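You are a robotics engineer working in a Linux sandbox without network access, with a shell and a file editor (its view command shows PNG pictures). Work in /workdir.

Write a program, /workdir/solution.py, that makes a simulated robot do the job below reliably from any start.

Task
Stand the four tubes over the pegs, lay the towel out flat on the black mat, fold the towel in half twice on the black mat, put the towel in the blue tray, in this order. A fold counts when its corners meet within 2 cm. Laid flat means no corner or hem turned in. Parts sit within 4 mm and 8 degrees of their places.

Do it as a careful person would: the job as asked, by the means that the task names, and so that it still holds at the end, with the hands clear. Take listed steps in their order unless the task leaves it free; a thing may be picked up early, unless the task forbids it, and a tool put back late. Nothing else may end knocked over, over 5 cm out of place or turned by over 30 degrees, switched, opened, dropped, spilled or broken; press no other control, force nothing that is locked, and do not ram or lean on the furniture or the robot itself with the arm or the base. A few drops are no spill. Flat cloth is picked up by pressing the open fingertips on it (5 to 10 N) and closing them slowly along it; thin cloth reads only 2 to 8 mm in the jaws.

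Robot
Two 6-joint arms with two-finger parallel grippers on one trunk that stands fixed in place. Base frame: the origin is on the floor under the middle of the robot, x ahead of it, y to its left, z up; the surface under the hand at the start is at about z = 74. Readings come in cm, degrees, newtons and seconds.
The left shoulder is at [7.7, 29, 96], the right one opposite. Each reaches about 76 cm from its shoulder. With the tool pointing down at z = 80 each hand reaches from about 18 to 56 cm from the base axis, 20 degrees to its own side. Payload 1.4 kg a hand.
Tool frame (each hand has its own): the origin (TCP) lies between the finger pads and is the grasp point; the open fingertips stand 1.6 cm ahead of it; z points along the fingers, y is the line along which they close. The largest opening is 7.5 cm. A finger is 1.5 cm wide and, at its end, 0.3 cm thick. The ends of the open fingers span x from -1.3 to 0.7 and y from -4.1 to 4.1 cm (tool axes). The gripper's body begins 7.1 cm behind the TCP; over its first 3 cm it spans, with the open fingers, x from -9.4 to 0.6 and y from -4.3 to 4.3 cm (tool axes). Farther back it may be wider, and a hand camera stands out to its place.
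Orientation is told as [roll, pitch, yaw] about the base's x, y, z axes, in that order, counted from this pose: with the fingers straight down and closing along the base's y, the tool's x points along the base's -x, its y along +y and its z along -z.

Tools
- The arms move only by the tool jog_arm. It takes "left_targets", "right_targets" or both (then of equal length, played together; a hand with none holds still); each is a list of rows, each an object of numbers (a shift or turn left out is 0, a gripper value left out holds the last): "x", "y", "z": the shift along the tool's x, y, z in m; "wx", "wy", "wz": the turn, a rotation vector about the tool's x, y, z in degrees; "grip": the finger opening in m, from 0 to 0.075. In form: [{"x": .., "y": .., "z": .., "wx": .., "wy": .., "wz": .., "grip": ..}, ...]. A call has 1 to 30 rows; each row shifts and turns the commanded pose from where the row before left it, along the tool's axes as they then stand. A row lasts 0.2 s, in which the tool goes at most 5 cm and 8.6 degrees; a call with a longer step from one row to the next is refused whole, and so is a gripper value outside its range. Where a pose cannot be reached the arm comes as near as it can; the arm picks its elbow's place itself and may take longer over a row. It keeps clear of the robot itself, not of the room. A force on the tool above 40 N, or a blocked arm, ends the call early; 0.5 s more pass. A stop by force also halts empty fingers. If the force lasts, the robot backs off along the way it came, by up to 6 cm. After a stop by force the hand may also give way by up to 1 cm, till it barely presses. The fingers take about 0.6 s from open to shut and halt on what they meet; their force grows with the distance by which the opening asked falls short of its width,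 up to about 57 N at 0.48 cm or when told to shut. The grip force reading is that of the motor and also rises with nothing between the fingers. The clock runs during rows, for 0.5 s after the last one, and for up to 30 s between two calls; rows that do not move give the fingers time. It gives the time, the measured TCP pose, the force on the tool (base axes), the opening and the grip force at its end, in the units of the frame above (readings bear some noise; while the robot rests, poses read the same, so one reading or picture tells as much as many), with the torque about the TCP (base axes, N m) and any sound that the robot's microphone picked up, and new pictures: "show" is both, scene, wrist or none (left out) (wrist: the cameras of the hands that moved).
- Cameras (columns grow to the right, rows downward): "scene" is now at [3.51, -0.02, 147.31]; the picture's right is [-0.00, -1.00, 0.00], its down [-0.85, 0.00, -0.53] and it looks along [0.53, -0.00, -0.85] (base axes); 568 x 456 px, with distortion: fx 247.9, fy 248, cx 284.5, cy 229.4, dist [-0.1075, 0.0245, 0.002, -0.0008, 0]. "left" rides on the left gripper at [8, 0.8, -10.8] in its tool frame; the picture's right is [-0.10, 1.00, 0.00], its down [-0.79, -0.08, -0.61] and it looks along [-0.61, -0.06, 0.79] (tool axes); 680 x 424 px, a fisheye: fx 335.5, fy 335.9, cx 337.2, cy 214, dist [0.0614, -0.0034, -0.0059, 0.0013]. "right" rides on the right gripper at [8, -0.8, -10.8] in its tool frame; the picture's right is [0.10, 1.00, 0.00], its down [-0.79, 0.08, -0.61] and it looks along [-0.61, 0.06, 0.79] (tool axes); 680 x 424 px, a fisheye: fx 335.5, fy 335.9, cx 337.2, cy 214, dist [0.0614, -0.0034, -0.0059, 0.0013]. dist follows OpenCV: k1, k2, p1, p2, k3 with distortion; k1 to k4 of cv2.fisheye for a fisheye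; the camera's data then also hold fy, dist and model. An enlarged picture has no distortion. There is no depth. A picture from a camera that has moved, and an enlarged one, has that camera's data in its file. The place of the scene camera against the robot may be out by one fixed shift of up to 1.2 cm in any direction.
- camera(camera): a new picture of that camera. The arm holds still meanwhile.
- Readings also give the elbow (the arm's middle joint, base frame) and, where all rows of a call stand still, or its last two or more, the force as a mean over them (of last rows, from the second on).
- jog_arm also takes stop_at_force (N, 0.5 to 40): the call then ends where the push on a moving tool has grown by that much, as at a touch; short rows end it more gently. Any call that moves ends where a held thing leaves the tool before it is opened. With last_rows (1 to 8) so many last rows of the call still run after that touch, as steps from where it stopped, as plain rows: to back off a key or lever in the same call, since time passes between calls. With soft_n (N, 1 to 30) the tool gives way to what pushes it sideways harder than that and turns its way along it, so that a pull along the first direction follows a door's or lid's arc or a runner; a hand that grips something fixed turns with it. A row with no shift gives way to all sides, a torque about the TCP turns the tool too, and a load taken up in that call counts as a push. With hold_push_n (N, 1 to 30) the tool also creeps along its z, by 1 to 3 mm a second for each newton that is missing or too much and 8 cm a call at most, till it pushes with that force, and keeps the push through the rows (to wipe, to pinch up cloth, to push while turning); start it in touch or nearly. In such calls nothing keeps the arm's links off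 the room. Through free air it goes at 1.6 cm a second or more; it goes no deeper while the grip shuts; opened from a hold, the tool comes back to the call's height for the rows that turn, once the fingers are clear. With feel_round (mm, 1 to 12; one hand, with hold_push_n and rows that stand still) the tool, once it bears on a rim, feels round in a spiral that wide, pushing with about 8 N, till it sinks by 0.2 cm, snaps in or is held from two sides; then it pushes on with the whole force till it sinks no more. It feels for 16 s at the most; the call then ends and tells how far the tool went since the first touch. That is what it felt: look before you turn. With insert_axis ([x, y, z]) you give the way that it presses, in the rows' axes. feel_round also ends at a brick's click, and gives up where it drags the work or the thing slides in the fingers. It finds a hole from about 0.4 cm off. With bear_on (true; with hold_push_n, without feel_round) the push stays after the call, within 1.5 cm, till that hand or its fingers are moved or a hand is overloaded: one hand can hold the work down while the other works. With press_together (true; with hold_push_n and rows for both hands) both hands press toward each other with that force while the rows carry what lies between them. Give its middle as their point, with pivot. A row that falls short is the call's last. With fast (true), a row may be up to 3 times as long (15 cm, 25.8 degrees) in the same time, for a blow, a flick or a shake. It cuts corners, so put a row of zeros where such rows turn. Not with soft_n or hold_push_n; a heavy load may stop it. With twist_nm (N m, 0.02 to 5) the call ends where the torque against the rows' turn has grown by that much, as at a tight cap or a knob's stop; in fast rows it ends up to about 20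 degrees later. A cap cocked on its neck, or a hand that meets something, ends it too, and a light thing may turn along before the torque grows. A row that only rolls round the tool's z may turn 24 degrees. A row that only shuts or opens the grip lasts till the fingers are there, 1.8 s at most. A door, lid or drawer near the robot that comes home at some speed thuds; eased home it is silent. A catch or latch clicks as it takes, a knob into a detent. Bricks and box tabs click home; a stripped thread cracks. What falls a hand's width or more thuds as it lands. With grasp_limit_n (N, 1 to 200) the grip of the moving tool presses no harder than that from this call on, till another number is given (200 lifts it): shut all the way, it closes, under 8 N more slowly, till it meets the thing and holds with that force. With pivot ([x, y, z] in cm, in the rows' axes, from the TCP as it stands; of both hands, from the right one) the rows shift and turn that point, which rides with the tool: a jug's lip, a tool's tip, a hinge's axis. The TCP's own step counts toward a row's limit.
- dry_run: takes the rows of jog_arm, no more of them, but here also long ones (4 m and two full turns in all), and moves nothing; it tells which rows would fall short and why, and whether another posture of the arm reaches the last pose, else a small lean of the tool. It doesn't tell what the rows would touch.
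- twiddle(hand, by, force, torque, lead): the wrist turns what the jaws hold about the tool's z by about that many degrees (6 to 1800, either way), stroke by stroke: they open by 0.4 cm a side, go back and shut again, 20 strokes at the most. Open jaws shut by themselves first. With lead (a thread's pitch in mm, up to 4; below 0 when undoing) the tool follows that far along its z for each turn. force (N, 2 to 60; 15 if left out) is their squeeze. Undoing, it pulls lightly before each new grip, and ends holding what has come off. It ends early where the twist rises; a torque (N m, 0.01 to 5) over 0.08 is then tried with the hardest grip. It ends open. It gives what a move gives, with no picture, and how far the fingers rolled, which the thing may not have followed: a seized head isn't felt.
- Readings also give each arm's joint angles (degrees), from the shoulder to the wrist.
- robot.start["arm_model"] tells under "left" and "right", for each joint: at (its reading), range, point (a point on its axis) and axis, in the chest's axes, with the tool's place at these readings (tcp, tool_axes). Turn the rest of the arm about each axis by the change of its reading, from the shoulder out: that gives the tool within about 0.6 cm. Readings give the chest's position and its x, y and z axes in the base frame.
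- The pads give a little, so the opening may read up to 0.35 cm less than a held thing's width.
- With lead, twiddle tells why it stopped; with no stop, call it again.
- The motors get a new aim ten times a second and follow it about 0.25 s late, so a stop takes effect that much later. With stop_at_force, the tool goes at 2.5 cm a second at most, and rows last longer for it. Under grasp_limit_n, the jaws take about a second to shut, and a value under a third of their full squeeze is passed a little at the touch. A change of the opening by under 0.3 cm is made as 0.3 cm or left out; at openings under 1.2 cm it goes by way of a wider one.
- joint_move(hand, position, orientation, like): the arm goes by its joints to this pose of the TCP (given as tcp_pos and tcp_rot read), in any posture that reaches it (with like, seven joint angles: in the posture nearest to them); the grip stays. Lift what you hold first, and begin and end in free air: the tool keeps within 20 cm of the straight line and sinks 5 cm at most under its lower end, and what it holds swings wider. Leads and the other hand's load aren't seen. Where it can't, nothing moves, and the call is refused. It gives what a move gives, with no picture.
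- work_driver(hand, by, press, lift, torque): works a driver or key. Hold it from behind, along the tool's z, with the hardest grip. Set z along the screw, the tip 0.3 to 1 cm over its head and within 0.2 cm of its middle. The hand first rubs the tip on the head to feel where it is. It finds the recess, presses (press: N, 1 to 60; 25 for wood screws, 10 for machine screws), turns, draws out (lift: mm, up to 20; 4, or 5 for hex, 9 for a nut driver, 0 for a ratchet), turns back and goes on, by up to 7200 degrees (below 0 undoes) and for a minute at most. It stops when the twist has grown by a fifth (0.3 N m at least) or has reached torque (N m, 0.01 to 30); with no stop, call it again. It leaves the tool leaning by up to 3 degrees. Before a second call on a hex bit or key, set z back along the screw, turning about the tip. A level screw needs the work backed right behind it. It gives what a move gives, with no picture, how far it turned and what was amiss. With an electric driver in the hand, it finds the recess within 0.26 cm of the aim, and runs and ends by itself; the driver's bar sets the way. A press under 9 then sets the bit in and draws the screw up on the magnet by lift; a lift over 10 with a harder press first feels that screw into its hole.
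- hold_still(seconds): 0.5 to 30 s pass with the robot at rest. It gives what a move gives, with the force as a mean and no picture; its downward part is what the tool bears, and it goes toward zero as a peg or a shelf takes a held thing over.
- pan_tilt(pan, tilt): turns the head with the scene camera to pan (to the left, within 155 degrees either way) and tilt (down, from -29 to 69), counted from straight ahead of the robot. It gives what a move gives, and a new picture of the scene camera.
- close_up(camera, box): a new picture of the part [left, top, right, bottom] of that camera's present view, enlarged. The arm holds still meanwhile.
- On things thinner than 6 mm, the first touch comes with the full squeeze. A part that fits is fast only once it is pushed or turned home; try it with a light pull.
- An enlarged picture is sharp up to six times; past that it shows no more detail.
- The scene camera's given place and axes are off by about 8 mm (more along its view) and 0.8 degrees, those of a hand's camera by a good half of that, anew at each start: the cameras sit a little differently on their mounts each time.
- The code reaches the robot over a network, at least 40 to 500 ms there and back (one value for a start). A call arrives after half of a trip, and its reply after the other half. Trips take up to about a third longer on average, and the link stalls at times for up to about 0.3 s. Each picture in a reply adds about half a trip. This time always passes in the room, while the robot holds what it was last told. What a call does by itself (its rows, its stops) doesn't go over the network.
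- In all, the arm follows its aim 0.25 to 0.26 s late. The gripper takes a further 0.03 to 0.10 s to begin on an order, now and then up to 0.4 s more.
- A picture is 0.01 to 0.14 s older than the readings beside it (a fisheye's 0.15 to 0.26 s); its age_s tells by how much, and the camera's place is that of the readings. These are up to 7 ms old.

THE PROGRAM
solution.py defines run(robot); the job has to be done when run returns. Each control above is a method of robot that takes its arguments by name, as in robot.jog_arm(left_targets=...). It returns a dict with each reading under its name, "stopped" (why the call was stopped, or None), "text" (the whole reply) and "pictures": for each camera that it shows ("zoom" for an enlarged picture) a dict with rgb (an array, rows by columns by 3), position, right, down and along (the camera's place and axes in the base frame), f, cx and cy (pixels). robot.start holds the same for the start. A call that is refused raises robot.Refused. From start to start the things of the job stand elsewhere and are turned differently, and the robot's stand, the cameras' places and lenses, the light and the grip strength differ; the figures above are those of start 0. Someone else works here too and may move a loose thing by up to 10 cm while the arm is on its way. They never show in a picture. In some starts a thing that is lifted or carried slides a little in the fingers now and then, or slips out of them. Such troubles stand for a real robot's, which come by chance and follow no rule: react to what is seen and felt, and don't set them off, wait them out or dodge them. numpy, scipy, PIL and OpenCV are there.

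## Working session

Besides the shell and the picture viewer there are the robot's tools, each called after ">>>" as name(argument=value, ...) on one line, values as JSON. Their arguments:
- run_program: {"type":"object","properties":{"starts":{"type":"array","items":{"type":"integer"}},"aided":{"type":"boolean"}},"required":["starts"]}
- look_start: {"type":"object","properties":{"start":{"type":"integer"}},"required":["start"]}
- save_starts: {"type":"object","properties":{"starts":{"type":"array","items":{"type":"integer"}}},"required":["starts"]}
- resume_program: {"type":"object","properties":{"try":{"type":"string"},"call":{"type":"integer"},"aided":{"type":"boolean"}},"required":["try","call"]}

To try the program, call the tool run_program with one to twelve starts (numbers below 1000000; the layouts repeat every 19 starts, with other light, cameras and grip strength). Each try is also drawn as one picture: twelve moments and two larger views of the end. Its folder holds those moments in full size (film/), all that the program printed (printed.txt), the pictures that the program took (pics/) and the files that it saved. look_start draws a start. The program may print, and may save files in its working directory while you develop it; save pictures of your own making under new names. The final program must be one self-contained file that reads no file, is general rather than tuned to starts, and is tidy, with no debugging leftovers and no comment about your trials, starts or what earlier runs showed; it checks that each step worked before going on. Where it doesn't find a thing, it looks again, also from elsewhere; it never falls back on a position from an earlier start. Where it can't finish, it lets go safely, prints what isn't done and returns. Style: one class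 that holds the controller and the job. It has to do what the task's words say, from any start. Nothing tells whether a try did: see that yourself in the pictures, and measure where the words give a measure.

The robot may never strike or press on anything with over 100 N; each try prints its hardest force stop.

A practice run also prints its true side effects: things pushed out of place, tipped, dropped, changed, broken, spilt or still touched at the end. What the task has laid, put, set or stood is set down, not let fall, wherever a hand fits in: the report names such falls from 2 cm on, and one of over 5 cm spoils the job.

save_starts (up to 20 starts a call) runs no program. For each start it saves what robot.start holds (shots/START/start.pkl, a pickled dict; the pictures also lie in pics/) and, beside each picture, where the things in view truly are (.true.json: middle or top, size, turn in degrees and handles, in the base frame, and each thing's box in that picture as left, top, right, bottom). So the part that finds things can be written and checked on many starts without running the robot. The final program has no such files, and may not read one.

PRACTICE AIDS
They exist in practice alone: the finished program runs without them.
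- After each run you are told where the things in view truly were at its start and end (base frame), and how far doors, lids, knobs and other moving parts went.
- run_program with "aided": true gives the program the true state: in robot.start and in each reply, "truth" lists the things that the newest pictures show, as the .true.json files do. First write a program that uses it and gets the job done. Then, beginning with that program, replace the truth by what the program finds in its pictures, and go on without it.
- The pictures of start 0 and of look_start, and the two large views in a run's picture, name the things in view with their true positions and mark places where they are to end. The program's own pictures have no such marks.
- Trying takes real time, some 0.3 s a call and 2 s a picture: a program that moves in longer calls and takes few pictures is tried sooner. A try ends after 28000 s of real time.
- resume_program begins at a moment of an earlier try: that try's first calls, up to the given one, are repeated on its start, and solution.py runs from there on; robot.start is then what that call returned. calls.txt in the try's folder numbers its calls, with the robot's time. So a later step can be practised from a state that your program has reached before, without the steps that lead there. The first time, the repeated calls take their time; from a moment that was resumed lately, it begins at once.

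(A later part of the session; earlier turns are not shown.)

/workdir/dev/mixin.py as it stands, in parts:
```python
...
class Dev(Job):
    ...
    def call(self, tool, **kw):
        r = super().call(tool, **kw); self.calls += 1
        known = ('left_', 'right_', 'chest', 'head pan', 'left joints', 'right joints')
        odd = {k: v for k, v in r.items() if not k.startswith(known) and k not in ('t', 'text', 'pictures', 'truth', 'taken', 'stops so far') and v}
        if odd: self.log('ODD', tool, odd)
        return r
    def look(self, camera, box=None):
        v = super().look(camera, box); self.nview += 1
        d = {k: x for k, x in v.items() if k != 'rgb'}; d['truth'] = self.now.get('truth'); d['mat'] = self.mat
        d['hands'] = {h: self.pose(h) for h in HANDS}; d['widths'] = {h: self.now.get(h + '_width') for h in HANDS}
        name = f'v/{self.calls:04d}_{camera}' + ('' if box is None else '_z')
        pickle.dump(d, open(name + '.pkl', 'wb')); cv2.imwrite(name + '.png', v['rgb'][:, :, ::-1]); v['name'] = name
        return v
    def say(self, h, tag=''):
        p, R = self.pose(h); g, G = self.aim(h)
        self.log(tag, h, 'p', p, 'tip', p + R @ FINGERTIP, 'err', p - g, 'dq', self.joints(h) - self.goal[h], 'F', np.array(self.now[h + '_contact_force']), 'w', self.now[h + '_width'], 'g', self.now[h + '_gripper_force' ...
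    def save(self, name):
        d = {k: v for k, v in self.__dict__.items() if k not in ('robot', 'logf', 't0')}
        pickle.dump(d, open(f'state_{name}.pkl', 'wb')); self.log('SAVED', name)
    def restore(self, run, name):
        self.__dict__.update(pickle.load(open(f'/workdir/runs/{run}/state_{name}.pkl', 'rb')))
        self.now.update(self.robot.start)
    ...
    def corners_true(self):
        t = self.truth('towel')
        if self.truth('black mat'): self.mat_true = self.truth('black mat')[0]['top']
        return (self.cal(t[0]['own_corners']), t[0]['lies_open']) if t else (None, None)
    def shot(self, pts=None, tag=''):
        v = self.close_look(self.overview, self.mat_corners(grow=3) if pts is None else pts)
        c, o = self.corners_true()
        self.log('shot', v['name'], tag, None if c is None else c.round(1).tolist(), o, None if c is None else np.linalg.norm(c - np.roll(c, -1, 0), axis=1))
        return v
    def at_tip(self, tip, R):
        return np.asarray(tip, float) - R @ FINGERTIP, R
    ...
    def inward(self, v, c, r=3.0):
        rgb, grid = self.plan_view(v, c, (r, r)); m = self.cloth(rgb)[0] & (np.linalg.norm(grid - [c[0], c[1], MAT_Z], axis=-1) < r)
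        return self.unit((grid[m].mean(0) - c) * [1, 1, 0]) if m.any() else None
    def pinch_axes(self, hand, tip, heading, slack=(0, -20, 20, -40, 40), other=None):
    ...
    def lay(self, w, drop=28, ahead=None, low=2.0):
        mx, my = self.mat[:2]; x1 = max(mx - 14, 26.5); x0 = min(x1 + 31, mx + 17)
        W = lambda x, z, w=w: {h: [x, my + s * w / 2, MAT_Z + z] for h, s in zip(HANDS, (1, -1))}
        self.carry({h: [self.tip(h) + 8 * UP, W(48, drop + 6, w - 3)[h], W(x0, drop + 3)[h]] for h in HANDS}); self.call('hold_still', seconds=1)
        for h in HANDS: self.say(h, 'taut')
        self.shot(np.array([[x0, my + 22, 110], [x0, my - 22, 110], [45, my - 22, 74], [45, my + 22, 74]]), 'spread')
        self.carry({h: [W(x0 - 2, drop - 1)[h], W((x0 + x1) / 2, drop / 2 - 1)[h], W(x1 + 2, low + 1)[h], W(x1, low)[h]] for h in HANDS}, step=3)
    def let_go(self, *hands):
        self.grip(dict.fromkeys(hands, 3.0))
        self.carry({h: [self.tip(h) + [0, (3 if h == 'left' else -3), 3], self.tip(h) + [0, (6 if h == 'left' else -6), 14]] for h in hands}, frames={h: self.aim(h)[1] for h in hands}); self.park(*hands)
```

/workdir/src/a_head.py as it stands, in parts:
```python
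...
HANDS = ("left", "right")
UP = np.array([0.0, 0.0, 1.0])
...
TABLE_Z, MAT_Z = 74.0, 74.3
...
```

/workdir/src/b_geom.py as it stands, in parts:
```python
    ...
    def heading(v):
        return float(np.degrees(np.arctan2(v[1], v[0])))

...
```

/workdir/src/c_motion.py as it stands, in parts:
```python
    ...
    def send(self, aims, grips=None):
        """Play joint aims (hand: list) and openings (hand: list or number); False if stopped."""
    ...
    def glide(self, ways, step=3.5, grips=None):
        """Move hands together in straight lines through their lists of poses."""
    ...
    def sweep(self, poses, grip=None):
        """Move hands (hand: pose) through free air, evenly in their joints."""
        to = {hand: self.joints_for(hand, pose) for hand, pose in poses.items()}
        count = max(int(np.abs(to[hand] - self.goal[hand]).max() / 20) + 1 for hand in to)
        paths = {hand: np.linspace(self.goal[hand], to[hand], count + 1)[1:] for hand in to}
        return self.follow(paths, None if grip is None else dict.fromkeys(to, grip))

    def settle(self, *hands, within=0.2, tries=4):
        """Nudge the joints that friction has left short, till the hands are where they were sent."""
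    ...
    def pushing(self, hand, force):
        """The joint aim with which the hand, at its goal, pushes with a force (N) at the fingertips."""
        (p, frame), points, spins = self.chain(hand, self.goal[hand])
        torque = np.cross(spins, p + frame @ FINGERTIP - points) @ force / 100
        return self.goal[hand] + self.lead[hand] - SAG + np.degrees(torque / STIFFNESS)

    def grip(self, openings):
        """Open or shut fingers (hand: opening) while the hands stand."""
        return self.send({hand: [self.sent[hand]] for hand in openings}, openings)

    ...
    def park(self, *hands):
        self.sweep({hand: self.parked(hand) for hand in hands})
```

```bash
cd /workdir; cat src/e_cloth_see.py dev/mixin.py dev/e13.py dev/build.sh dev/show.sh dev/off.py
```

```text
    # ------------------------------------------------------------ seeing the towel

    def plan_view(self, view, middle, half, z=MAT_Z):
        """A picture laid onto the level z as seen from above: rows along x, columns along y."""
        x, y = (middle[i] + np.arange(-half[i], half[i], CELL) for i in (0, 1))
        grid = np.stack([*np.meshgrid(x, y, indexing="ij"), np.full((len(x), len(y)), z)], -1)
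        rgb = cv2.remap(view["rgb"], self.project(view, grid).astype(np.float32), None, cv2.INTER_CUBIC)
        return rgb, grid

    def cloth(self, rgb):
        """Where a picture shows the towel's white or red, and how red it is."""
        light, over_red, over_blue = self.tints(rgb, 0.8)
        mat = np.median(light[light < np.percentile(light, 40)])
        pale = (light > 1.6 * mat + 10) & (over_red + over_blue < 0.35) & (over_blue > -0.2) & (over_red < 0.12)
        red = (over_red < -0.22) & (over_blue < 0.25) & (light * np.exp(-over_red) > 1.2 * mat)
        return ndimage.binary_opening(pale | red, iterations=2), -over_red

import pickle, time, sys, os
np.set_printoptions(precision=2, suppress=True, linewidth=200)
class Dev(Job):
    def __init__(self, robot):
        super().__init__(robot); self.calls = 0; self.t0 = time.time(); self.logf = open('log.txt', 'w'); self.nview = 0
        os.makedirs('v', exist_ok=True)
    def log(self, *a):
        print(f"[{self.calls} t={self.now.get('t')} rt={time.time()-self.t0:.0f}]", *a, file=self.logf, flush=True)
    def call(self, tool, **kw):
        r = super().call(tool, **kw); self.calls += 1
        known = ('left_', 'right_', 'chest', 'head pan', 'left joints', 'right joints')
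        odd = {k: v for k, v in r.items() if not k.startswith(known) and k not in ('t', 'text', 'pictures', 'truth', 'taken', 'stops so far') and v}
        if odd: self.log('ODD', tool, odd)
        return r
    def look(self, camera, box=None):
        v = super().look(camera, box); self.nview += 1
        d = {k: x for k, x in v.items() if k != 'rgb'}; d['truth'] = self.now.get('truth'); d['mat'] = self.mat
        d['hands'] = {h: self.pose(h) for h in HANDS}; d['widths'] = {h: self.now.get(h + '_width') for h in HANDS}
        name = f'v/{self.calls:04d}_{camera}' + ('' if box is None else '_z')
        pickle.dump(d, open(name + '.pkl', 'wb')); cv2.imwrite(name + '.png', v['rgb'][:, :, ::-1]); v['name'] = name
        return v
    def say(self, h, tag=''):
        p, R = self.pose(h); g, G = self.aim(h)
        self.log(tag, h, 'p', p, 'tip', p + R @ FINGERTIP, 'err', p - g, 'dq', self.joints(h) - self.goal[h], 'F', np.array(self.now[h + '_contact_force']), 'w', self.now[h + '_width'], 'g', self.now[h + '_gripper_force'])
    def save(self, name):
        d = {k: v for k, v in self.__dict__.items() if k not in ('robot', 'logf', 't0')}
        pickle.dump(d, open(f'state_{name}.pkl', 'wb')); self.log('SAVED', name)
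    def restore(self, run, name):
        self.__dict__.update(pickle.load(open(f'/workdir/runs/{run}/state_{name}.pkl', 'rb')))
        self.now.update(self.robot.start)
    def truth(self, name):
        return [t for t in (self.now.get('truth') or []) if t['name'] == name]
    def cal(self, p):
        T = np.array(self.mat_true)
        return (np.asarray(p, float) - T) @ self.turn([0, 0, self.mat[2]]).T + [self.mat[0], self.mat[1], MAT_Z]
    def corners_true(self):
        t = self.truth('towel')
        if self.truth('black mat'): self.mat_true = self.truth('black mat')[0]['top']
        return (self.cal(t[0]['own_corners']), t[0]['lies_open']) if t else (None, None)
    def shot(self, pts=None, tag=''):
        v = self.close_look(self.overview, self.mat_corners(grow=3) if pts is None else pts)
        c, o = self.corners_true()
        self.log('shot', v['name'], tag, None if c is None else c.round(1).tolist(), o, None if c is None else np.linalg.norm(c - np.roll(c, -1, 0), axis=1))
        return v
    def at_tip(self, tip, R):
        return np.asarray(tip, float) - R @ FINGERTIP, R
    def pinch0(self, holds, opening=4.0, force=7.0, rows=8, travel=True):
        hs = list(holds)
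        P = lambda dz: {h: self.at_tip(holds[h][0] + dz * UP, holds[h][1]) for h in hs}
        if travel: self.sweep(P(9), grip=opening)
        self.glide({h: [p] for h, p in P(1.2).items()}, step=2.5, grips=dict.fromkeys(hs, opening)); self.settle(*hs)
        for h in hs: self.say(h, 'near')
        self.glide({h: [p] for h, p in P(0).items()}, step=0.7)
        aims = {h: self.pushing(h, -force * UP) for h in hs}
        self.send({h: [aims[h]] * 2 for h in hs})
        for h in hs: self.say(h, 'push')
        self.send({h: [aims[h] + [0, 0, 0, 0, 0, 0.02 * (i % 2)] for i in range(rows)] for h in hs}, {h: np.linspace(opening, 0, rows + 1)[1:] for h in hs})
        for h in hs: self.say(h, 'shut')
    def shake(self, offsets, hands):
        """offsets: world shifts from the present aim, one per row"""
        rows = {}
        for h in hands:
            R = self.chain(h, self.sent[h])[0][1]
            d = np.diff(np.vstack([np.zeros(3), offsets, np.zeros(3)]), axis=0) @ R / 100
            rows[h + '_targets'] = [dict(zip('xyz', r.tolist())) for r in d]
        return self.call('jog_arm', fast=True, **rows)
    def best_axes(self, hand, tips, headings=None, leans=(0, 10, 20, 30, 40, 50, 60, 70), need=8):
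        tips = np.atleast_2d(tips); b = self.bearing(hand, tips[0])
        best = None
        for hd in (headings if headings is not None else b + np.array([0, -20, 20, -40, 40])):
            off = abs((hd - b + 180) % 360 - 180)
            for ln in leans:
                R = self.axes(hd, ln); r = self.room(hand, *[self.at_tip(t, R) for t in tips])
                s = 5 * min(r, need) - 0.3 * abs(ln) - 0.05 * off
                if best is None or s > best[0]: best = (s, R, r, hd, ln)
        return best[1]
    @property
    def no(self): return int(os.getcwd().split('start')[-1])
    def hang(self, h, tag=''):
        m = np.array([self.mat[0], self.mat[1], MAT_Z]); s = 1 if h == 'left' else -1
        t = np.array([43, m[1] + 0 * s, MAT_Z + 42]); p, R = self.aim(h)
        Rt = self.axes(-s * 35, 55)
        mid = (np.array([(p[0] + t[0]) / 2, p[1], 100]), R @ self.turn(self.turn_between(R, Rt) * 0.6))
        self.move(h, mid, self.at_tip(t, Rt)); self.call('hold_still', seconds=1); self.say(h, 'hang')
        self.shot(t + np.array([[6, 12, 4], [6, -12, 4], [-6, -12, -42], [-6, 12, -42]]), tag)
        c, _ = self.corners_true()
        if c is not None: self.log('DIST', tag, np.linalg.norm(c - t, axis=1).round(1))
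        return c
    def draglay(self, h, release=True):
        m = np.array([self.mat[0], self.mat[1], MAT_Z]); s = 1 if h == 'left' else -1
        x = min(m[0] + 2, 45); y = m[1]
        self.move(h, self.at_tip([x, y - s * 6, MAT_Z + 36], self.axes(-s * 40, 55)), self.at_tip([x, y - s * 2, MAT_Z + 18], self.axes(-s * 40, 30)), self.at_tip([x, y + s * 16, MAT_Z + 2], self.axes(-s * 40, 15)), step=3)
        if release:
            self.grip({h: 4}); self.move(h, self.at_tip([x, y + s * 19, MAT_Z + 12], self.axes(-s * 40, 15))); self.park(h)
    def inward(self, v, c, r=3.0):
        rgb, grid = self.plan_view(v, c, (r, r)); m = self.cloth(rgb)[0] & (np.linalg.norm(grid - [c[0], c[1], MAT_Z], axis=-1) < r)
        return self.unit((grid[m].mean(0) - c) * [1, 1, 0]) if m.any() else None
    def pinch_axes(self, hand, tip, heading, slack=(0, -20, 20, -40, 40), other=None):
        best = None
        for hd, cost in [(heading + f + d, abs(d)) for f in (0, 180) for d in slack]:
            for ln in (15, 5, 25, -5, 35, -15, 40, -25):
                R = self.axes(hd, ln); P = [self.at_tip(tip + dz * UP, R) for dz in (0, 7)]
                r = min(self.room(hand, *P), 3 * min(self.apart({hand: p, **(other or {})}) for p in P))
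                off = abs((hd - self.bearing(hand, tip) + 180) % 360 - 180)
                s = 10 * min(r, 5) - cost - 0.4 * abs(ln - 15) - 0.1 * off
                if best is None or s > best[0]: best = (s, R, r, hd, ln)
        self.log('pinch axes', hand, np.round(best[2:], 1))
        return best[1]
    def carry(self, ways, step=3.5, frames=None):
        P = {}
        for h, tips in ways.items():
            s = 1 if h == 'left' else -1
            R = frames[h] if frames else self.axes(-s * 50, 30)
            P[h] = [self.easy(h, np.array(t, float), R) for t in tips]
        return self.glide(P, step)
    def lay(self, w, drop=28, ahead=None, low=2.0):
        mx, my = self.mat[:2]; x1 = max(mx - 14, 26.5); x0 = min(x1 + 31, mx + 17)
        W = lambda x, z, w=w: {h: [x, my + s * w / 2, MAT_Z + z] for h, s in zip(HANDS, (1, -1))}
        self.carry({h: [self.tip(h) + 8 * UP, W(48, drop + 6, w - 3)[h], W(x0, drop + 3)[h]] for h in HANDS}); self.call('hold_still', seconds=1)
        for h in HANDS: self.say(h, 'taut')
        self.shot(np.array([[x0, my + 22, 110], [x0, my - 22, 110], [45, my - 22, 74], [45, my + 22, 74]]), 'spread')
        self.carry({h: [W(x0 - 2, drop - 1)[h], W((x0 + x1) / 2, drop / 2 - 1)[h], W(x1 + 2, low + 1)[h], W(x1, low)[h]] for h in HANDS}, step=3)
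    def let_go(self, *hands):
        self.grip(dict.fromkeys(hands, 3.0))
        self.carry({h: [self.tip(h) + [0, (3 if h == 'left' else -3), 3], self.tip(h) + [0, (6 if h == 'left' else -6), 14]] for h in hands}, frames={h: self.aim(h)[1] for h in hands}); self.park(*hands)
def box(p,r=7): return np.array(p)+np.array([[r,r,0],[-r,-r,0],[r,-r,0],[-r,r,0]])
def run(robot):
    j=Dev(robot); j.calibrate(); j.look('scene'); c,_=j.corners_true(); j.save('cal')
    h='left'; mid=j.cal(j.truth('towel')[0]['centre']); k=j.no%8
    ex=j.unit((c[2]-c[1])*[1,1,0]); ey=np.cross(UP,ex)
    a,b=[(-4,0),(4.5,0),(0,-6),(0,6),(-4,-2),(1,-5),(3,2),(-1,4.5)][k]
    t=mid+a*ex+b*ey; j.shot(box(mid,11))
    for z in (77,76.2,75.4,74.7):
        t[2]=z; R=j.best_axes(h,[t,t+10*UP])
        if z==77: j.sweep({h:j.at_tip(t+9*UP,R)},grip=2.5)
        j.move(h,j.at_tip(t+2.5*UP,R),step=2,grip=2.5); j.settle(h); j.move(h,j.at_tip(t,R),step=1.5)
        j.grip({h:0}); j.say(h,f'shut {z}')
        if j.now['left_width']>0.13: break
    mx,my=j.mat[:2]; x=min(mx+2,46)
    j.carry({h:[t+12*UP,[50,t[1]-8,MAT_Z+36],[x,my-13,MAT_Z+37]]}); j.call('hold_still',seconds=1); j.shot(np.array([[x,my+10,116],[x,my-25,116],[x-8,my-25,74],[x-8,my+10,74]]),'hang'); c,_=j.corners_true()
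    D=np.linalg.norm(c-j.tip(h),axis=1); j.log('DIST',D); j.save('hang')
    j.carry({h:[[x,my+10,MAT_Z+14],[x,my+17,MAT_Z+12]]},step=3); v=j.shot(None,'trail'); c,_=j.corners_true(); j.save('trail')
    q=c[:,1].argmin(); d=j.inward(v,c[q]); t=c[q]+1.8*d; t[2]=MAT_Z; L=np.linalg.norm(j.tip(h)-t); j.log('Q',q,'L',L)
    j.pinch0({'right':(t,j.pinch_axes('right',t,j.heading(d)))},opening=3.2,rows=6)
    j.lay(min(L,34)); j.let_go('left'); v=j.shot(None,'onefold'); c,_=j.corners_true(); j.save('onefold')
    q2=max([(q+1)%4,(q+3)%4],key=lambda i:c[i,0]); d=j.inward(v,c[q2]); t=c[q2]+1.8*d; t[2]=MAT_Z; j.log('C2',q2,np.linalg.norm(c[q2]-c[q]))
    j.pinch0({'left':(t,j.pinch_axes('left',t,j.heading(d)))},opening=3.2,rows=6)
    j.lay(26.5 if {q,q2} in ({0,1},{2,3}) else 23); j.shot(None,'held'); j.save('held'); j.let_go(*HANDS); j.shot(None,'flat'); j.save('flat')
#!/bin/bash
# usage: build.sh experiment.py
cd /workdir; cat src/*.py dev/mixin.py $1 > solution.py; python3 -m py_compile solution.py; rm -rf __pycache__
#!/bin/bash
# show.sh run cols width [glob]
cd /workdir; r=$(ls -d runs/$1* | head -1); python3 dev/mont.py pics/m.png ${2:-4} ${3:-450} $r/v/${4:-*}.png
import sys,glob,json,os,pickle; sys.path.insert(0,'/workdir/dev'); os.chdir('/workdir')
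from mont import mont
exec(''.join(open(f).read() for f in sorted(glob.glob('src/*.py'))))
np.set_printoptions(precision=2, suppress=True, linewidth=200)
class R_: start={}
def job(run=None,name='cal'):
    j=Job(R_())
    if run: j.__dict__.update(pickle.load(open(f'runs/{run}/state_{name}.pkl','rb')))
    return j
def view(f):
    f=f[:-4] if f.endswith(('.png','.pkl')) else f
    v=pickle.load(open(f+'.pkl','rb')); v['rgb']=cv2.imread(f+'.png')[:,:,::-1].copy(); v['name']=f; return v
def truth(i):
    d={}
    for c in ['scene','left','right']:
        for o in json.load(open(f'/workdir/shots/{i%19}/pics/000_{c}.true.json'))['things']:
            o=dict(o);o.pop('box',None); d[json.dumps(o)]=o
    T={}
    for o in d.values(): T.setdefault(o['name'],[]).append(o)
    return T
def bgr(v): return v['rgb'][:,:,::-1].copy()
def ip(p): return tuple(int(round(float(x))) for x in p)
```

```bash
cd /workdir; cat runs/022_start47/log.txt | cut -c1-260; ls runs/022_start47 runs/022_start47/v; cat runs/022_start44/log.txt | cut -c1-260
```

```text
[57 t=75.9 rt=70] SAVED cal
[58 t=75.9 rt=71] shot v/0058_scene_z  [[55.6, 41.9, 77.2], [53.4, 27.9, 74.5], [66.7, 26.6, 74.5], [67.5, 43.7, 74.8]] 0.3 [14.43 13.36 17.12 12.27]
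[63 t=85.5 rt=80] shut 77 left p [58.52 40.59 78.66] tip [59.07 40.69 77.16] err [0.14 0.02 0.15] dq [ 0.03 -0.25  0.22 -0.43 -0.15  0.1 ] F [-1.2 -1.1  1.9] w 0.21 g 54.2
[67 t=95.2 rt=111] shot v/0067_scene_z hang [[43.6, -5.5, 97.9], [42.4, -10.6, 85.0], [44.6, -12.3, 83.5], [48.3, -5.9, 98.8]] 0.14 [13.92  3.16 16.99  4.8 ]
[67 t=95.2 rt=111] DIST [13.98 26.4  27.95 13.56]
[67 t=95.2 rt=111] SAVED hang
[69 t=99.1 rt=119] shot v/0069_scene_z trail [[43.3, 23.6, 74.4], [38.5, 1.9, 74.4], [42.2, -2.9, 74.4], [47.7, 16.4, 74.5]] 0.33 [22.22  6.06 20.07  8.44]
[69 t=99.1 rt=119] SAVED trail
[69 t=99.1 rt=119] Q 2 L 24.96083209077074
[69 t=99.1 rt=119] pinch axes right [20.4 67.7 15. ]
[72 t=105.3 rt=129] near right p [42.65 -1.55 76.9 ] tip [42.81 -1.16 75.35] err [-0.05  0.07 -0.15] dq [ 0.01  0.09  0.21 -0.35  0.37 -0.4 ] F [-9.6 -6.9  1.1] w 3.19 g 0.1
[74 t=107.6 rt=132] push right p [42.79 -1.71 75.66] tip [42.95 -1.33 74.11] err [ 0.08 -0.09 -0.19] dq [-0.1   0.19  0.13 -0.36 -0.13 -0.01] F [-2.  -0.4 10.1] w 3.19 g 0.1
[75 t=119.7 rt=157] shut right p [42.63 -1.68 75.65] tip [42.78 -1.3  74.1 ] err [-0.07 -0.06 -0.19] dq [-0.1   0.19  0.13 -0.16  0.17  0.49] F [ 0.5  1.7 10. ] w 0.27 g 14.8
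[77 t=126.0 rt=171] taut left p [ 58.54  16.76 106.4 ] tip [ 59.4   16.11 105.21] err [ 0.02  0.03 -0.09] dq [-0.01  0.07  0.02  0.01  0.14  0.06] F [-8.8  0.9 -4.3] w 0.2 g 53.9
[77 t=126.0 rt=171] taut right p [ 58.79 -10.02 106.25] tip [ 59.55  -9.06 105.22] err [ 0.18 -0.17 -0.08] dq [-0.26  0.91 -1.54  0.82  0.2  -0.17] F [-9.7 -1.8 -5.3] w 0.27 g 15.0
[78 t=126.0 rt=172] shot v/0078_scene_z spread [[60.2, 20.9, 93.0], [59.3, -1.1, 86.6], [58.1, -10.5, 104.5], [61.5, 9.2, 93.6]] 0.18 [22.93 20.25 22.77 11.79]
[83 t=137.1 rt=202] shot v/0083_scene_z onefold [[38.8, 21.3, 75.1], [47.7, 3.1, 74.4], [27.0, -11.1, 76.6], [39.5, 12.3, 75.3]] 0.51 [20.27 25.2  26.56  9.03]
[83 t=137.1 rt=202] SAVED onefold
[83 t=137.1 rt=202] C2 1 25.19861107283494
[83 t=137.1 rt=202] pinch axes left [ 16.5 343.9  15. ]
[86 t=143.2 rt=216] near left p [45.62  3.74 76.96] tip [46.03  3.62 75.41] err [ 0.07  0.03 -0.09] dq [ 0.05 -0.15  0.54 -0.74  0.11 -0.2 ] F [-6.1  3.9  2. ] w 3.3 g 0.1
[88 t=146.1 rt=224] push left p [45.69  3.68 75.91] tip [46.1   3.56 74.37] err [ 0.14 -0.03  0.07] dq [ 0.06 -0.1   0.05 -0.31  0.    0.01] F [-4.5  3.  11.2] w 3.02 g 1.9
[89 t=147.8 rt=230] ODD jog_arm {'stopped': 'stopped in row 2 (left hand): the held thing left the tool; the commanded pose is now the measured one', 'stopped in row 2 (left hand)': 'the held thing left the tool; the commanded pose is now the measured one'}
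[90 t=148.7 rt=232] shut left p [45.77  3.62 76.04] tip [46.18  3.5  74.5 ] err [ 0.01 -0.02  0.04] dq [ 0.   0.  -0.1  0.1  0.  -0.1] F [-0.5  0.2  0.8] w 2.13 g 0.0
[92 t=155.2 rt=254] taut left p [ 58.34  15.95 106.03] tip [ 59.18  15.3  104.83] err [-0.19  0.2  -0.46] dq [ 0.07 -0.99  2.6  -0.8   0.25  0.16] F [ 4.4 -1.1  3.8] w 2.14 g 0.1
[92 t=155.2 rt=254] taut right p [ 58.69  -9.2  105.09] tip [ 59.39  -8.22 104.03] err [ 0.06 -0.32 -1.24] dq [-0.51  2.26 -2.19  2.14  0.82 -0.61] F [6.5 1.6 3.1] w 0.27 g 14.0
[93 t=155.2 rt=255] shot v/0093_scene_z spread [[50.8, -1.8, 74.4], [60.5, -11.6, 85.9], [58.0, -9.7, 103.3], [65.2, -9.0, 77.0]] 0.16 [17.95 17.68 27.28 16.31]
[95 t=160.7 rt=271] shot v/0095_scene_z held [[50.9, -2.1, 74.4], [50.3, -10.6, 74.4], [27.0, -10.3, 76.8], [58.0, -4.5, 77.3]] 0.28 [ 8.52 23.43 31.54  8.04]
[95 t=160.7 rt=271] SAVED held
[99 t=167.6 rt=280] shot v/0099_scene_z flat [[50.9, -2.1, 74.4], [50.3, -10.6, 74.4], [26.0, -9.5, 74.4], [58.1, -4.5, 77.3]] 0.29 [ 8.52 24.32 32.62  8.12]
[99 t=167.6 rt=280] SAVED flat
runs/022_start47:
calls.txt
film
film.png
log.txt
pics
printed.txt
solution.py
state_cal.pkl
state_flat.pkl
state_hang.pkl
state_held.pkl
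state_onefold.pkl
state_trail.pkl
v

runs/022_start47/v:
0005_scene.pkl
0005_scene.png
0006_scene_z.pkl
0006_scene_z.png
0009_left.pkl
0009_left.png
0012_left.pkl
0012_left.png
0015_left.pkl
0015_left.png
0018_left.pkl
0018_left.png
0021_left.pkl
0021_left.png
0024_left.pkl
0024_left.png
0027_left.pkl
0027_left.png
0030_left.pkl
0030_left.png
0034_right.pkl
0034_right.png
0037_right.pkl
0037_right.png
0040_right.pkl
0040_right.png
0043_right.pkl
0043_right.png
0046_right.pkl
0046_right.png
0049_right.pkl
0049_right.png
0052_right.pkl
0052_right.png
0055_right.pkl
0055_right.png
0057_scene.pkl
0057_scene.png
0058_scene_z.pkl
0058_scene_z.png
0067_scene_z.pkl
0067_scene_z.png
0069_scene_z.pkl
0069_scene_z.png
0078_scene_z.pkl
0078_scene_z.png
0083_scene_z.pkl
0083_scene_z.png
0093_scene_z.pkl
0093_scene_z.png
0095_scene_z.pkl
0095_scene_z.png
0099_scene_z.pkl
0099_scene_z.png
[57 t=83.7 rt=73] SAVED cal
[58 t=83.7 rt=74] shot v/0058_scene_z  [[57.2, 39.9, 77.2], [58.6, 25.7, 74.5], [71.8, 27.9, 74.5], [68.4, 44.6, 74.8]] 0.31 [14.52 13.37 17.05 12.34]
[62 t=94.3 rt=83] shut 77 left p [58.27 32.54 78.6 ] tip [58.82 32.56 77.1 ] err [ 0.06 -0.05  0.1 ] dq [ 0.1  -0.24  0.29 -0.35 -0.29 -0.81] F [-2.1 -0.5  3.6] w 0.11 g 55.2
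[66 t=99.6 rt=93] shut 76.2 left p [58.13 32.68 77.87] tip [58.69 32.71 76.37] err [-0.07  0.09  0.16] dq [ 0.1  -0.74  1.11 -0.78  0.01 -0.  ] F [-2.9 -0.9  2.8] w 0.2 g 55.5
[70 t=109.4 rt=118] shot v/0070_scene_z hang [[43.0, -15.7, 88.2], [45.3, -18.9, 102.7], [50.9, -13.8, 90.3], [47.0, -8.0, 83.2]] 0.15 [15.03 14.53  9.96 10.01]
[70 t=109.4 rt=118] DIST [23.35  9.87 21.57 28.77]
[70 t=109.4 rt=118] SAVED hang
[72 t=113.8 rt=131] shot v/0072_scene_z trail [[44.5, 1.9, 75.0], [41.7, 12.3, 77.9], [52.1, 3.4, 74.9], [47.0, 2.8, 74.5]] 0.27 [11.13 13.94  5.15  2.7 ]
[72 t=113.8 rt=131] SAVED trail
[72 t=113.8 rt=131] Q 0 L 17.189486103381377
[72 t=113.8 rt=131] pinch axes right [ 8.  77.2 35. ]
[77 t=122.9 rt=147] near right p [44.62  2.6  76.72] tip [44.83  3.49 75.41] err [-0.04 -0.15 -0.09] dq [-0.1  -0.01  0.19  0.02 -0.06  0.08] F [-8.7 -3.2  2.3] w 3.23 g 0.1
[79 t=125.5 rt=153] push right p [44.83  2.66 75.68] tip [45.05  3.55 74.37] err [ 0.17 -0.09  0.07] dq [-0.11 -0.25  0.46 -0.71 -0.25 -0.03] F [-1.7 -0.5 10.1] w 3.23 g 0.2
[80 t=133.3 rt=173] shut right p [44.23  2.86 75.61] tip [44.4   3.77 74.32] err [-0.43  0.11  0.01] dq [-0.11 -0.15  0.46 -0.01  1.55 -0.03] F [-1.4  0.  11.8] w 0.79 g 20.6
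[82 t=140.4 rt=190] taut left p [ 64.4    8.2  105.87] tip [ 65.56   7.56 104.97] err [-0.02  0.07 -0.32] dq [ 0.1   0.1   0.28  0.04 -0.12 -0.22] F [-12.5   3.6  -6.8] w 0.2 g 55.0
[82 t=140.4 rt=190] taut right p [ 64.62 -10.72 106.11] tip [ 65.53  -9.68 105.31] err [-0.05  0.02  0.  ] dq [-0.04 -0.59  1.23 -0.82  0.24  0.06] F [-10.8  -1.5  -4.4] w 0.13 g 54.9
[83 t=140.4 rt=192] shot v/0083_scene_z spread [[64.3, -10.9, 104.4], [66.1, -0.7, 103.1], [66.2, 9.0, 84.1], [66.2, -6.7, 82.6]] 0.14 [10.44 21.33 15.77 22.28]
[88 t=151.6 rt=224] shot v/0088_scene_z onefold [[33.4, -11.0, 76.2], [38.9, -0.3, 74.7], [54.9, 11.4, 75.1], [58.1, -3.0, 74.4]] 0.5 [12.12 19.91 14.75 26.03]
[88 t=151.6 rt=224] SAVED onefold
[88 t=151.6 rt=224] C2 3 26.02556435507212
[88 t=151.6 rt=224] pinch axes left [ 25.3 326.6  35. ]
[91 t=158.5 rt=243] near left p [55.77 -1.59 76.9 ] tip [56.53 -2.1  75.59] err [-0.05 -0.11  0.09] dq [-0.07 -0.22  0.31 -0.3  -0.12 -0.17] F [-10.1   5.9   2.1] w 3.3 g 0.2
[93 t=162.3 rt=253] push left p [55.94 -1.48 75.78] tip [56.72 -1.99 74.47] err [0.13 0.   0.17] dq [ 0.04 -0.31  0.45 -0.64  0.08  0.13] F [ 2.9 -1.8 11.3] w 3.01 g 3.2
[94 t=164.3 rt=258] shut left p [55.98 -1.43 75.7 ] tip [56.76 -1.94 74.39] err [0.16 0.05 0.08] dq [ 0.04 -0.21  0.45 -0.74  0.28  0.13] F [-5.2  2.   9.7] w 0.0 g 42.1
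[96 t=171.6 rt=277] taut left p [ 64.66  11.57 105.84] tip [ 65.59  10.54 105.04] err [ 0.    0.14 -0.26] dq [ 0.13 -0.83  2.15 -1.32  0.02 -0.13] F [-13.1   1.9  -5.4] w 0.0 g 42.7
[96 t=171.6 rt=277] taut right p [ 64.06 -13.29 106.63] tip [ 65.17 -12.73 105.63] err [-0.41 -0.12  0.34] dq [-0.02 -0.81  0.44  0.69 -0.01  0.1 ] F [-5.9 -1.9 -1.5] w 0.13 g 55.2
[97 t=171.6 rt=278] shot v/0097_scene_z spread [[63.6, -13.8, 104.9], [64.0, -12.1, 76.1], [51.7, -1.1, 74.4], [63.8, -15.1, 82.8]] 0.2 [28.85 16.59 20.32 22.14]
[99 t=176.7 rt=292] shot v/0099_scene_z held [[33.8, -14.0, 76.3], [64.4, -10.7, 74.4], [51.5, -1.2, 74.4], [58.5, -19.2, 74.4]] 0.37 [30.84 16.02 19.31 25.31]
[99 t=176.7 rt=292] SAVED held
[103 t=183.8 rt=301] shot v/0103_scene_z flat [[33.8, -13.1, 75.9], [64.3, -10.7, 74.4], [51.5, -1.2, 74.4], [58.5, -19.3, 74.4]] 0.39 [30.63 15.94 19.41 25.51]
[103 t=183.8 rt=301] SAVED flat
```

```bash
cd /workdir; cat dev/mont.py; python3 dev/mont.py pics/m.png 3 560 $(ls runs/022_start47/v/*_z.png | tail -6)
```

```text
import sys,cv2,numpy as np,os
# usage: mont.py out cols width files...
def mont(out,cols,w,files,label=True):
    ims=[]
    for f in files:
        im=cv2.imread(f) if isinstance(f,str) else f
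        im=cv2.resize(im,(w,int(im.shape[0]*w/im.shape[1])),interpolation=cv2.INTER_AREA if w<im.shape[1] else cv2.INTER_CUBIC)
        if label and isinstance(f,str):
            parts=f.split('/'); t=(parts[1].replace('_start',':')+' ' if parts[0]=='runs' else '')+parts[-1][:-4]
            cv2.putText(im,t,(3,13),0,0.42,(0,0,0),3);cv2.putText(im,t,(3,13),0,0.42,(0,255,255),1)
        ims.append(im)
    rows=[]
    for i in range(0,len(ims),cols):
        r=ims[i:i+cols];h=max(x.shape[0] for x in r)
        row=np.zeros((h,w*cols,3),np.uint8)
        for j,x in enumerate(r): row[:x.shape[0],j*w:(j+1)*w]=x
        rows.append(row)
    cv2.imwrite(out,np.vstack(rows))
if __name__=='__main__':
    mont(sys.argv[1],int(sys.argv[2]),int(sys.argv[3]),sys.argv[4:])
```

View /workdir/pics/m.png

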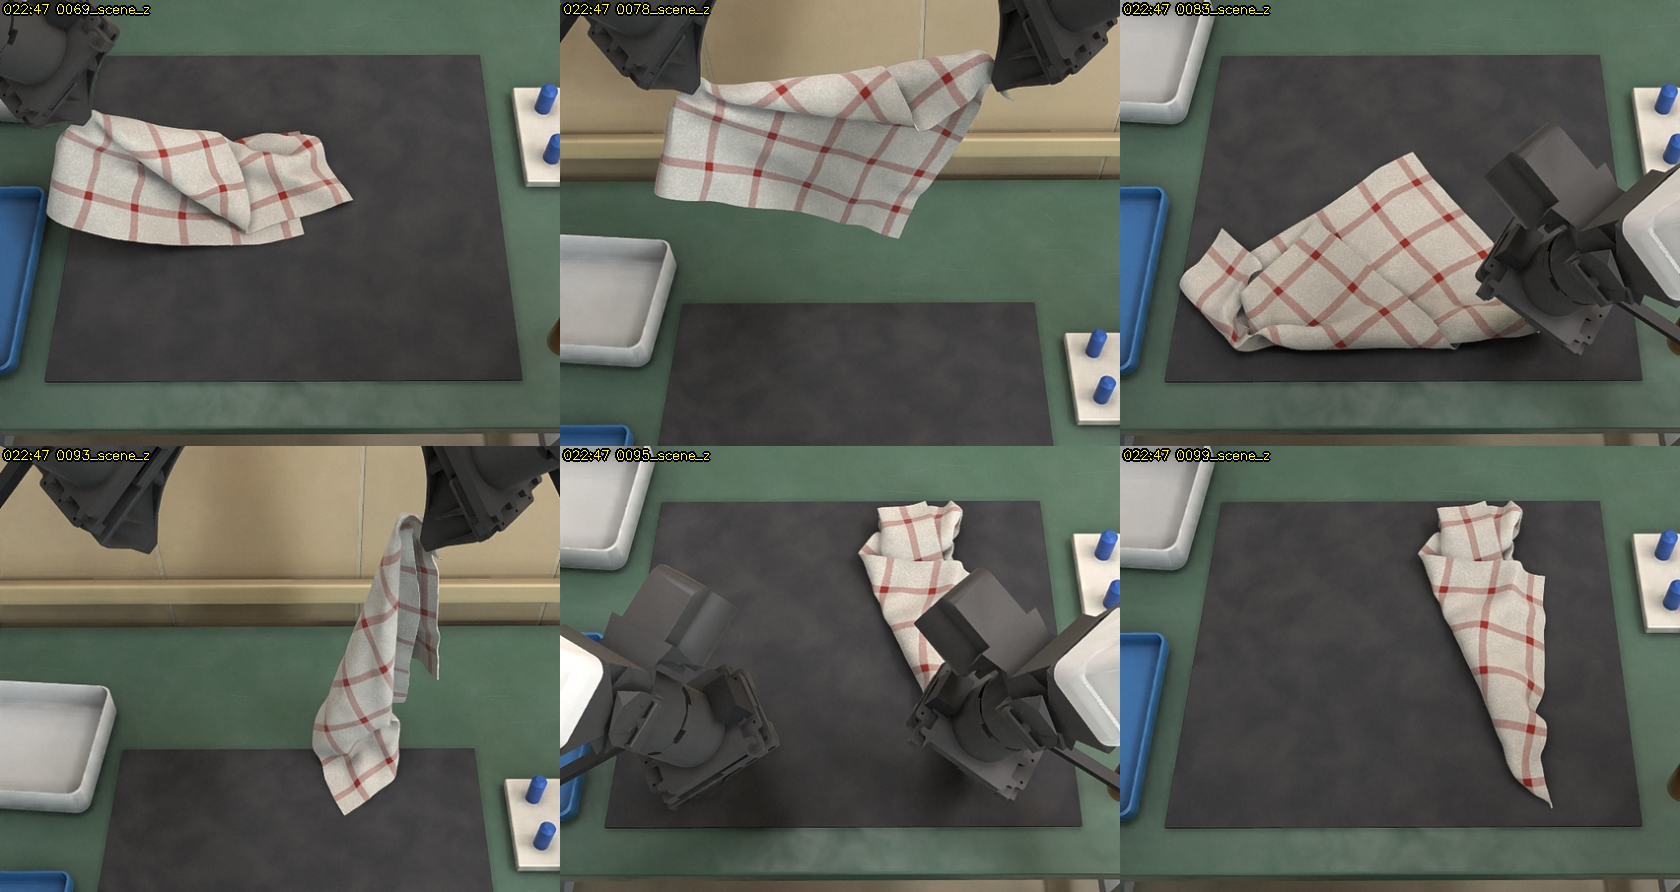

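```bash
cd /workdir; cat >> dev/mixin.py <<'EOF'
    def pinch1(self, holds, opening=4.0, force=7.0, mode='B', travel=True):
        hs = list(holds)
        P = lambda dz: {h: self.at_tip(holds[h][0] + dz * UP, holds[h][1]) for h in hs}
        if travel: self.sweep(P(8), grip=opening)
        self.glide({h: [p] for h, p in P(1.2).items()}, step=2.5, grips=dict.fromkeys(hs, opening)); self.settle(*hs)
        self.glide({h: [p] for h, p in P(0).items()}, step=0.7)
        aims = {h: self.pushing(h, -force * UP) for h in hs}
        self.send({h: [aims[h]] * 2 for h in hs})
        for h in hs: self.say(h, 'push')
        if mode == 'A': self.call('jog_arm', grasp_limit_n=200, **{h + '_targets': [{'grip': 0}] for h in hs})
        if mode == 'B': self.call('jog_arm', grasp_limit_n=55, **{h + '_targets': [{'grip': 0}] for h in hs})
        if mode == 'S': self.call('jog_arm', grasp_limit_n=7.5, **{h + '_targets': [{'grip': 0}] for h in hs}); self.call('jog_arm', grasp_limit_n=200, **{h + '_targets': [{'grip': 0}] for h in hs})
        if mode == 'M': self.call('jog_arm', grasp_limit_n=20, **{h + '_targets': [{'grip': 0}] for h in hs})
        if mode == 'C': self.call('jog_arm', grasp_limit_n=200, **{h + '_targets': [{'grip': g / 100} for g in [*np.linspace(opening, 1.3, 4)[1:], 0]] for h in hs})
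        for h in hs: self.say(h, 'shut ' + mode)
        self.glide({h: [p] for h, p in P(3).items()}, step=1.5)
        for h in hs: self.say(h, 'lifted')
        return all(self.now[h + '_width'] > 0.13 for h in hs)
EOF
cat > dev/e14.py <<'EOF'
def run(robot):
    j=Dev(robot); j.restore('022_start47','onefold'); v=j.shot(None,'onefold'); c,_=j.corners_true()
    q,q2=2,1
    for dep,op in ((2.2,3.6),(2.8,4.5),(2.8,4.5)):
        d=j.inward(v,c[q2]); t=c[q2]+dep*d; t[2]=MAT_Z
        ok=j.pinch1({'left':(t,j.pinch_axes('left',t,j.heading(d)))},opening=op,mode='B'); j.look('left')
        v=j.shot(None,'pinched'); c,_=j.corners_true()
        if c[q2,2]>75.2: break
        j.grip({'left':4}); j.park('left'); v=j.shot(None,'again'); c,_=j.corners_true()
    j.save('two')
    j.lay(22.5); j.shot(None,'held'); j.save('held'); j.let_go(*HANDS); j.shot(None,'flat'); j.save('flat')
EOF
dev/build.sh dev/e14.py
```

```text
(no output)
```

>>> resume_program(try="022_start47", call=83, aided=true)

```text
start 47: the program ran to its end; ended at 194 s after 32 calls; force stops 0; side effects: none; picture: runs/023_start47/film.png
truly, at the start (base frame, cm): peg drainer middle [50.0, -26.0, 76.5], turned -90.0 degrees; rinsed tube middle [41.2, -34.0, 77.3], turned 91.0 degrees; rinsed tube middle [51.0, -35.9, 77.3], turned 35.0 degrees; rinsed tube middle [28.5, -21.5, 77.3], turned -97.0 degrees; rinsed tube middle [35.5, -31.8, 77.3], turned -23.0 degrees; towel middle [60.1, 36.0, 75.9], its own corners [[56.2, 41.8, 77.2], [54.0, 27.8, 74.5], [67.3, 26.5, 74.5], [68.1, 43.6, 74.8]], 30% lying open; black mat top [43.0, 3.5, 74.3], turned -90.0 degrees; tray top [34.5, 38.0, 74.4], turned -90.0 degrees; blue tray middle [34.5, 38.0, 75.1], turned -90.0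 degrees
truly, at the end (base frame, cm): peg drainer middle [50.0, -26.0, 76.5], turned -90.0 degrees; rinsed tube middle [41.2, -34.0, 77.3], turned 91.0 degrees; rinsed tube middle [51.0, -35.9, 77.3], turned 35.0 degrees; rinsed tube middle [28.5, -21.5, 77.3], turned -97.0 degrees; rinsed tube middle [35.5, -31.8, 77.3], turned -23.0 degrees; towel middle [39.4, 4.6, 74.7], its own corners [[56.8, 16.9, 75.0], [32.7, 14.3, 74.5], [30.8, -6.4, 75.3], [54.5, -8.6, 75.1]], 83% lying open; black mat top [43.0, 3.5, 74.3], turned -90.0 degrees; tray top [34.5, 38.0, 74.4], turned -90.0 degrees; blue tray middle [34.5, 38.0, 75.1], turned -90.0 degrees
```

```bash
cd /workdir; cat runs/023*/log.txt | cut -c1-240; dev/show.sh 023 3 560
```

```text
[84 t=137.3 rt=1] shot v/0084_scene_z onefold [[38.8, 21.3, 75.1], [47.7, 3.1, 74.4], [27.0, -11.1, 76.6], [39.5, 12.3, 75.3]] 0.51 [20.27 25.2  26.56  9.03]
[84 t=137.3 rt=1] pinch axes left [ 16.4 343.9  15. ]
[89 t=145.7 rt=21] push left p [45.35  3.83 75.9 ] tip [45.76  3.71 74.36] err [0.18 0.01 0.05] dq [ 0.1  -0.06  0.   -0.31  0.08  0.01] F [ 0.   0.  10.8] w 3.58 g 0.1
[90 t=151.3 rt=35] shut B left p [45.36  3.69 75.91] tip [45.77  3.56 74.36] err [ 0.19 -0.13  0.06] dq [ 0.1  -0.06  0.   -0.51 -0.32  0.11] F [-1.8 -0.1 10.1] w 0.03 g 3.1
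[91 t=153.2 rt=40] ODD jog_arm {'stopped': 'stopped in row 4 (left hand): the held thing left the tool; the commanded pose is now the measured one', 'stopped in row 4 (left hand)': 'the held thing left the tool; the commanded pose is now th
[92 t=154.1 rt=42] lifted left p [45.04  3.88 78.67] tip [45.42  3.77 77.12] err [-0.05 -0.07 -0.  ] dq [-0.1  0.   0.   0.   0.   0. ] F [ 1.  -1.   0.4] w 0.0 g 0.0
[94 t=154.1 rt=45] shot v/0094_scene_z pinched [[38.9, 21.3, 75.1], [47.4, 2.4, 74.4], [27.1, -10.9, 76.6], [39.7, 12.0, 75.3]] 0.5 [20.74 24.37 26.17  9.34]
[97 t=158.6 rt=55] shot v/0097_scene_z again [[38.9, 21.3, 75.1], [47.4, 2.4, 74.4], [27.1, -10.9, 76.6], [39.7, 12.0, 75.3]] 0.5 [20.74 24.37 26.17  9.34]
[97 t=158.6 rt=55] pinch axes left [ 17.5 338.3  15. ]
[102 t=166.8 rt=71] push left p [44.39  3.43 75.88] tip [44.78  3.27 74.33] err [-0.   -0.15  0.03] dq [-0.15 -0.17  0.28 -0.46 -0.01 -0.07] F [ 2.  -1.5 10.6] w 4.49 g 0.1
[103 t=172.4 rt=83] shut B left p [44.34  3.25 75.92] tip [44.73  3.08 74.38] err [-0.05 -0.33  0.08] dq [-0.15 -0.27  0.38 -0.66 -0.61 -0.07] F [ 2.6 -2.7 10.8] w 0.27 g 12.0
[104 t=173.9 rt=87] lifted left p [43.98  3.59 78.63] tip [44.33  3.44 77.08] err [-0.42  0.01 -0.21] dq [-0.07  0.12  0.26  0.38 -0.6   0.11] F [ 0.9 -0.6 -3.4] w 0.25 g 11.3
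[106 t=173.9 rt=90] shot v/0106_scene_z pinched [[39.6, 21.1, 75.0], [46.7, 3.1, 76.4], [27.1, -10.9, 76.6], [39.9, 11.3, 75.3]] 0.47 [19.4  24.09 25.66  9.81]
[106 t=173.9 rt=90] SAVED two
[108 t=181.2 rt=108] taut left p [ 58.43  14.18 107.27] tip [ 59.28  13.45 106.12] err [-0.1  -1.33  0.78] dq [-0.78  0.34 -1.72 -0.11 -1.85 -0.33] F [ 0.5 -3.8  3. ] w 0.25 g 11.5
[108 t=181.2 rt=108] taut right p [ 58.2   -7.28 107.  ] tip [ 58.89  -6.23 106.01] err [-0.44  1.35  0.67] dq [ 0.65  2.94 -6.53  3.01  2.93 -0.42] F [-1.3  3.1  0.5] w 0.27 g 15.2
[109 t=181.2 rt=108] shot v/0109_scene_z spread [[61.1, 15.1, 76.6], [60.4, 10.9, 107.0], [57.5, -7.6, 105.2], [61.7, -5.9, 79.1]] 0.1 [30.7  18.81 26.49 21.16]
[111 t=186.8 rt=123] shot v/0111_scene_z held [[56.2, 17.0, 75.0], [30.5, 10.8, 76.9], [27.2, -8.3, 77.1], [53.9, -8.5, 75.1]] 0.79 [26.51 19.38 26.78 25.6 ]
[111 t=186.8 rt=123] SAVED held
[115 t=193.2 rt=132] shot v/0115_scene_z flat [[56.2, 17.0, 75.0], [32.1, 14.4, 74.5], [30.2, -6.3, 75.3], [53.9, -8.5, 75.1]] 0.83 [24.24 20.8  23.8  25.6 ]
[115 t=193.2 rt=132] SAVED flat
```

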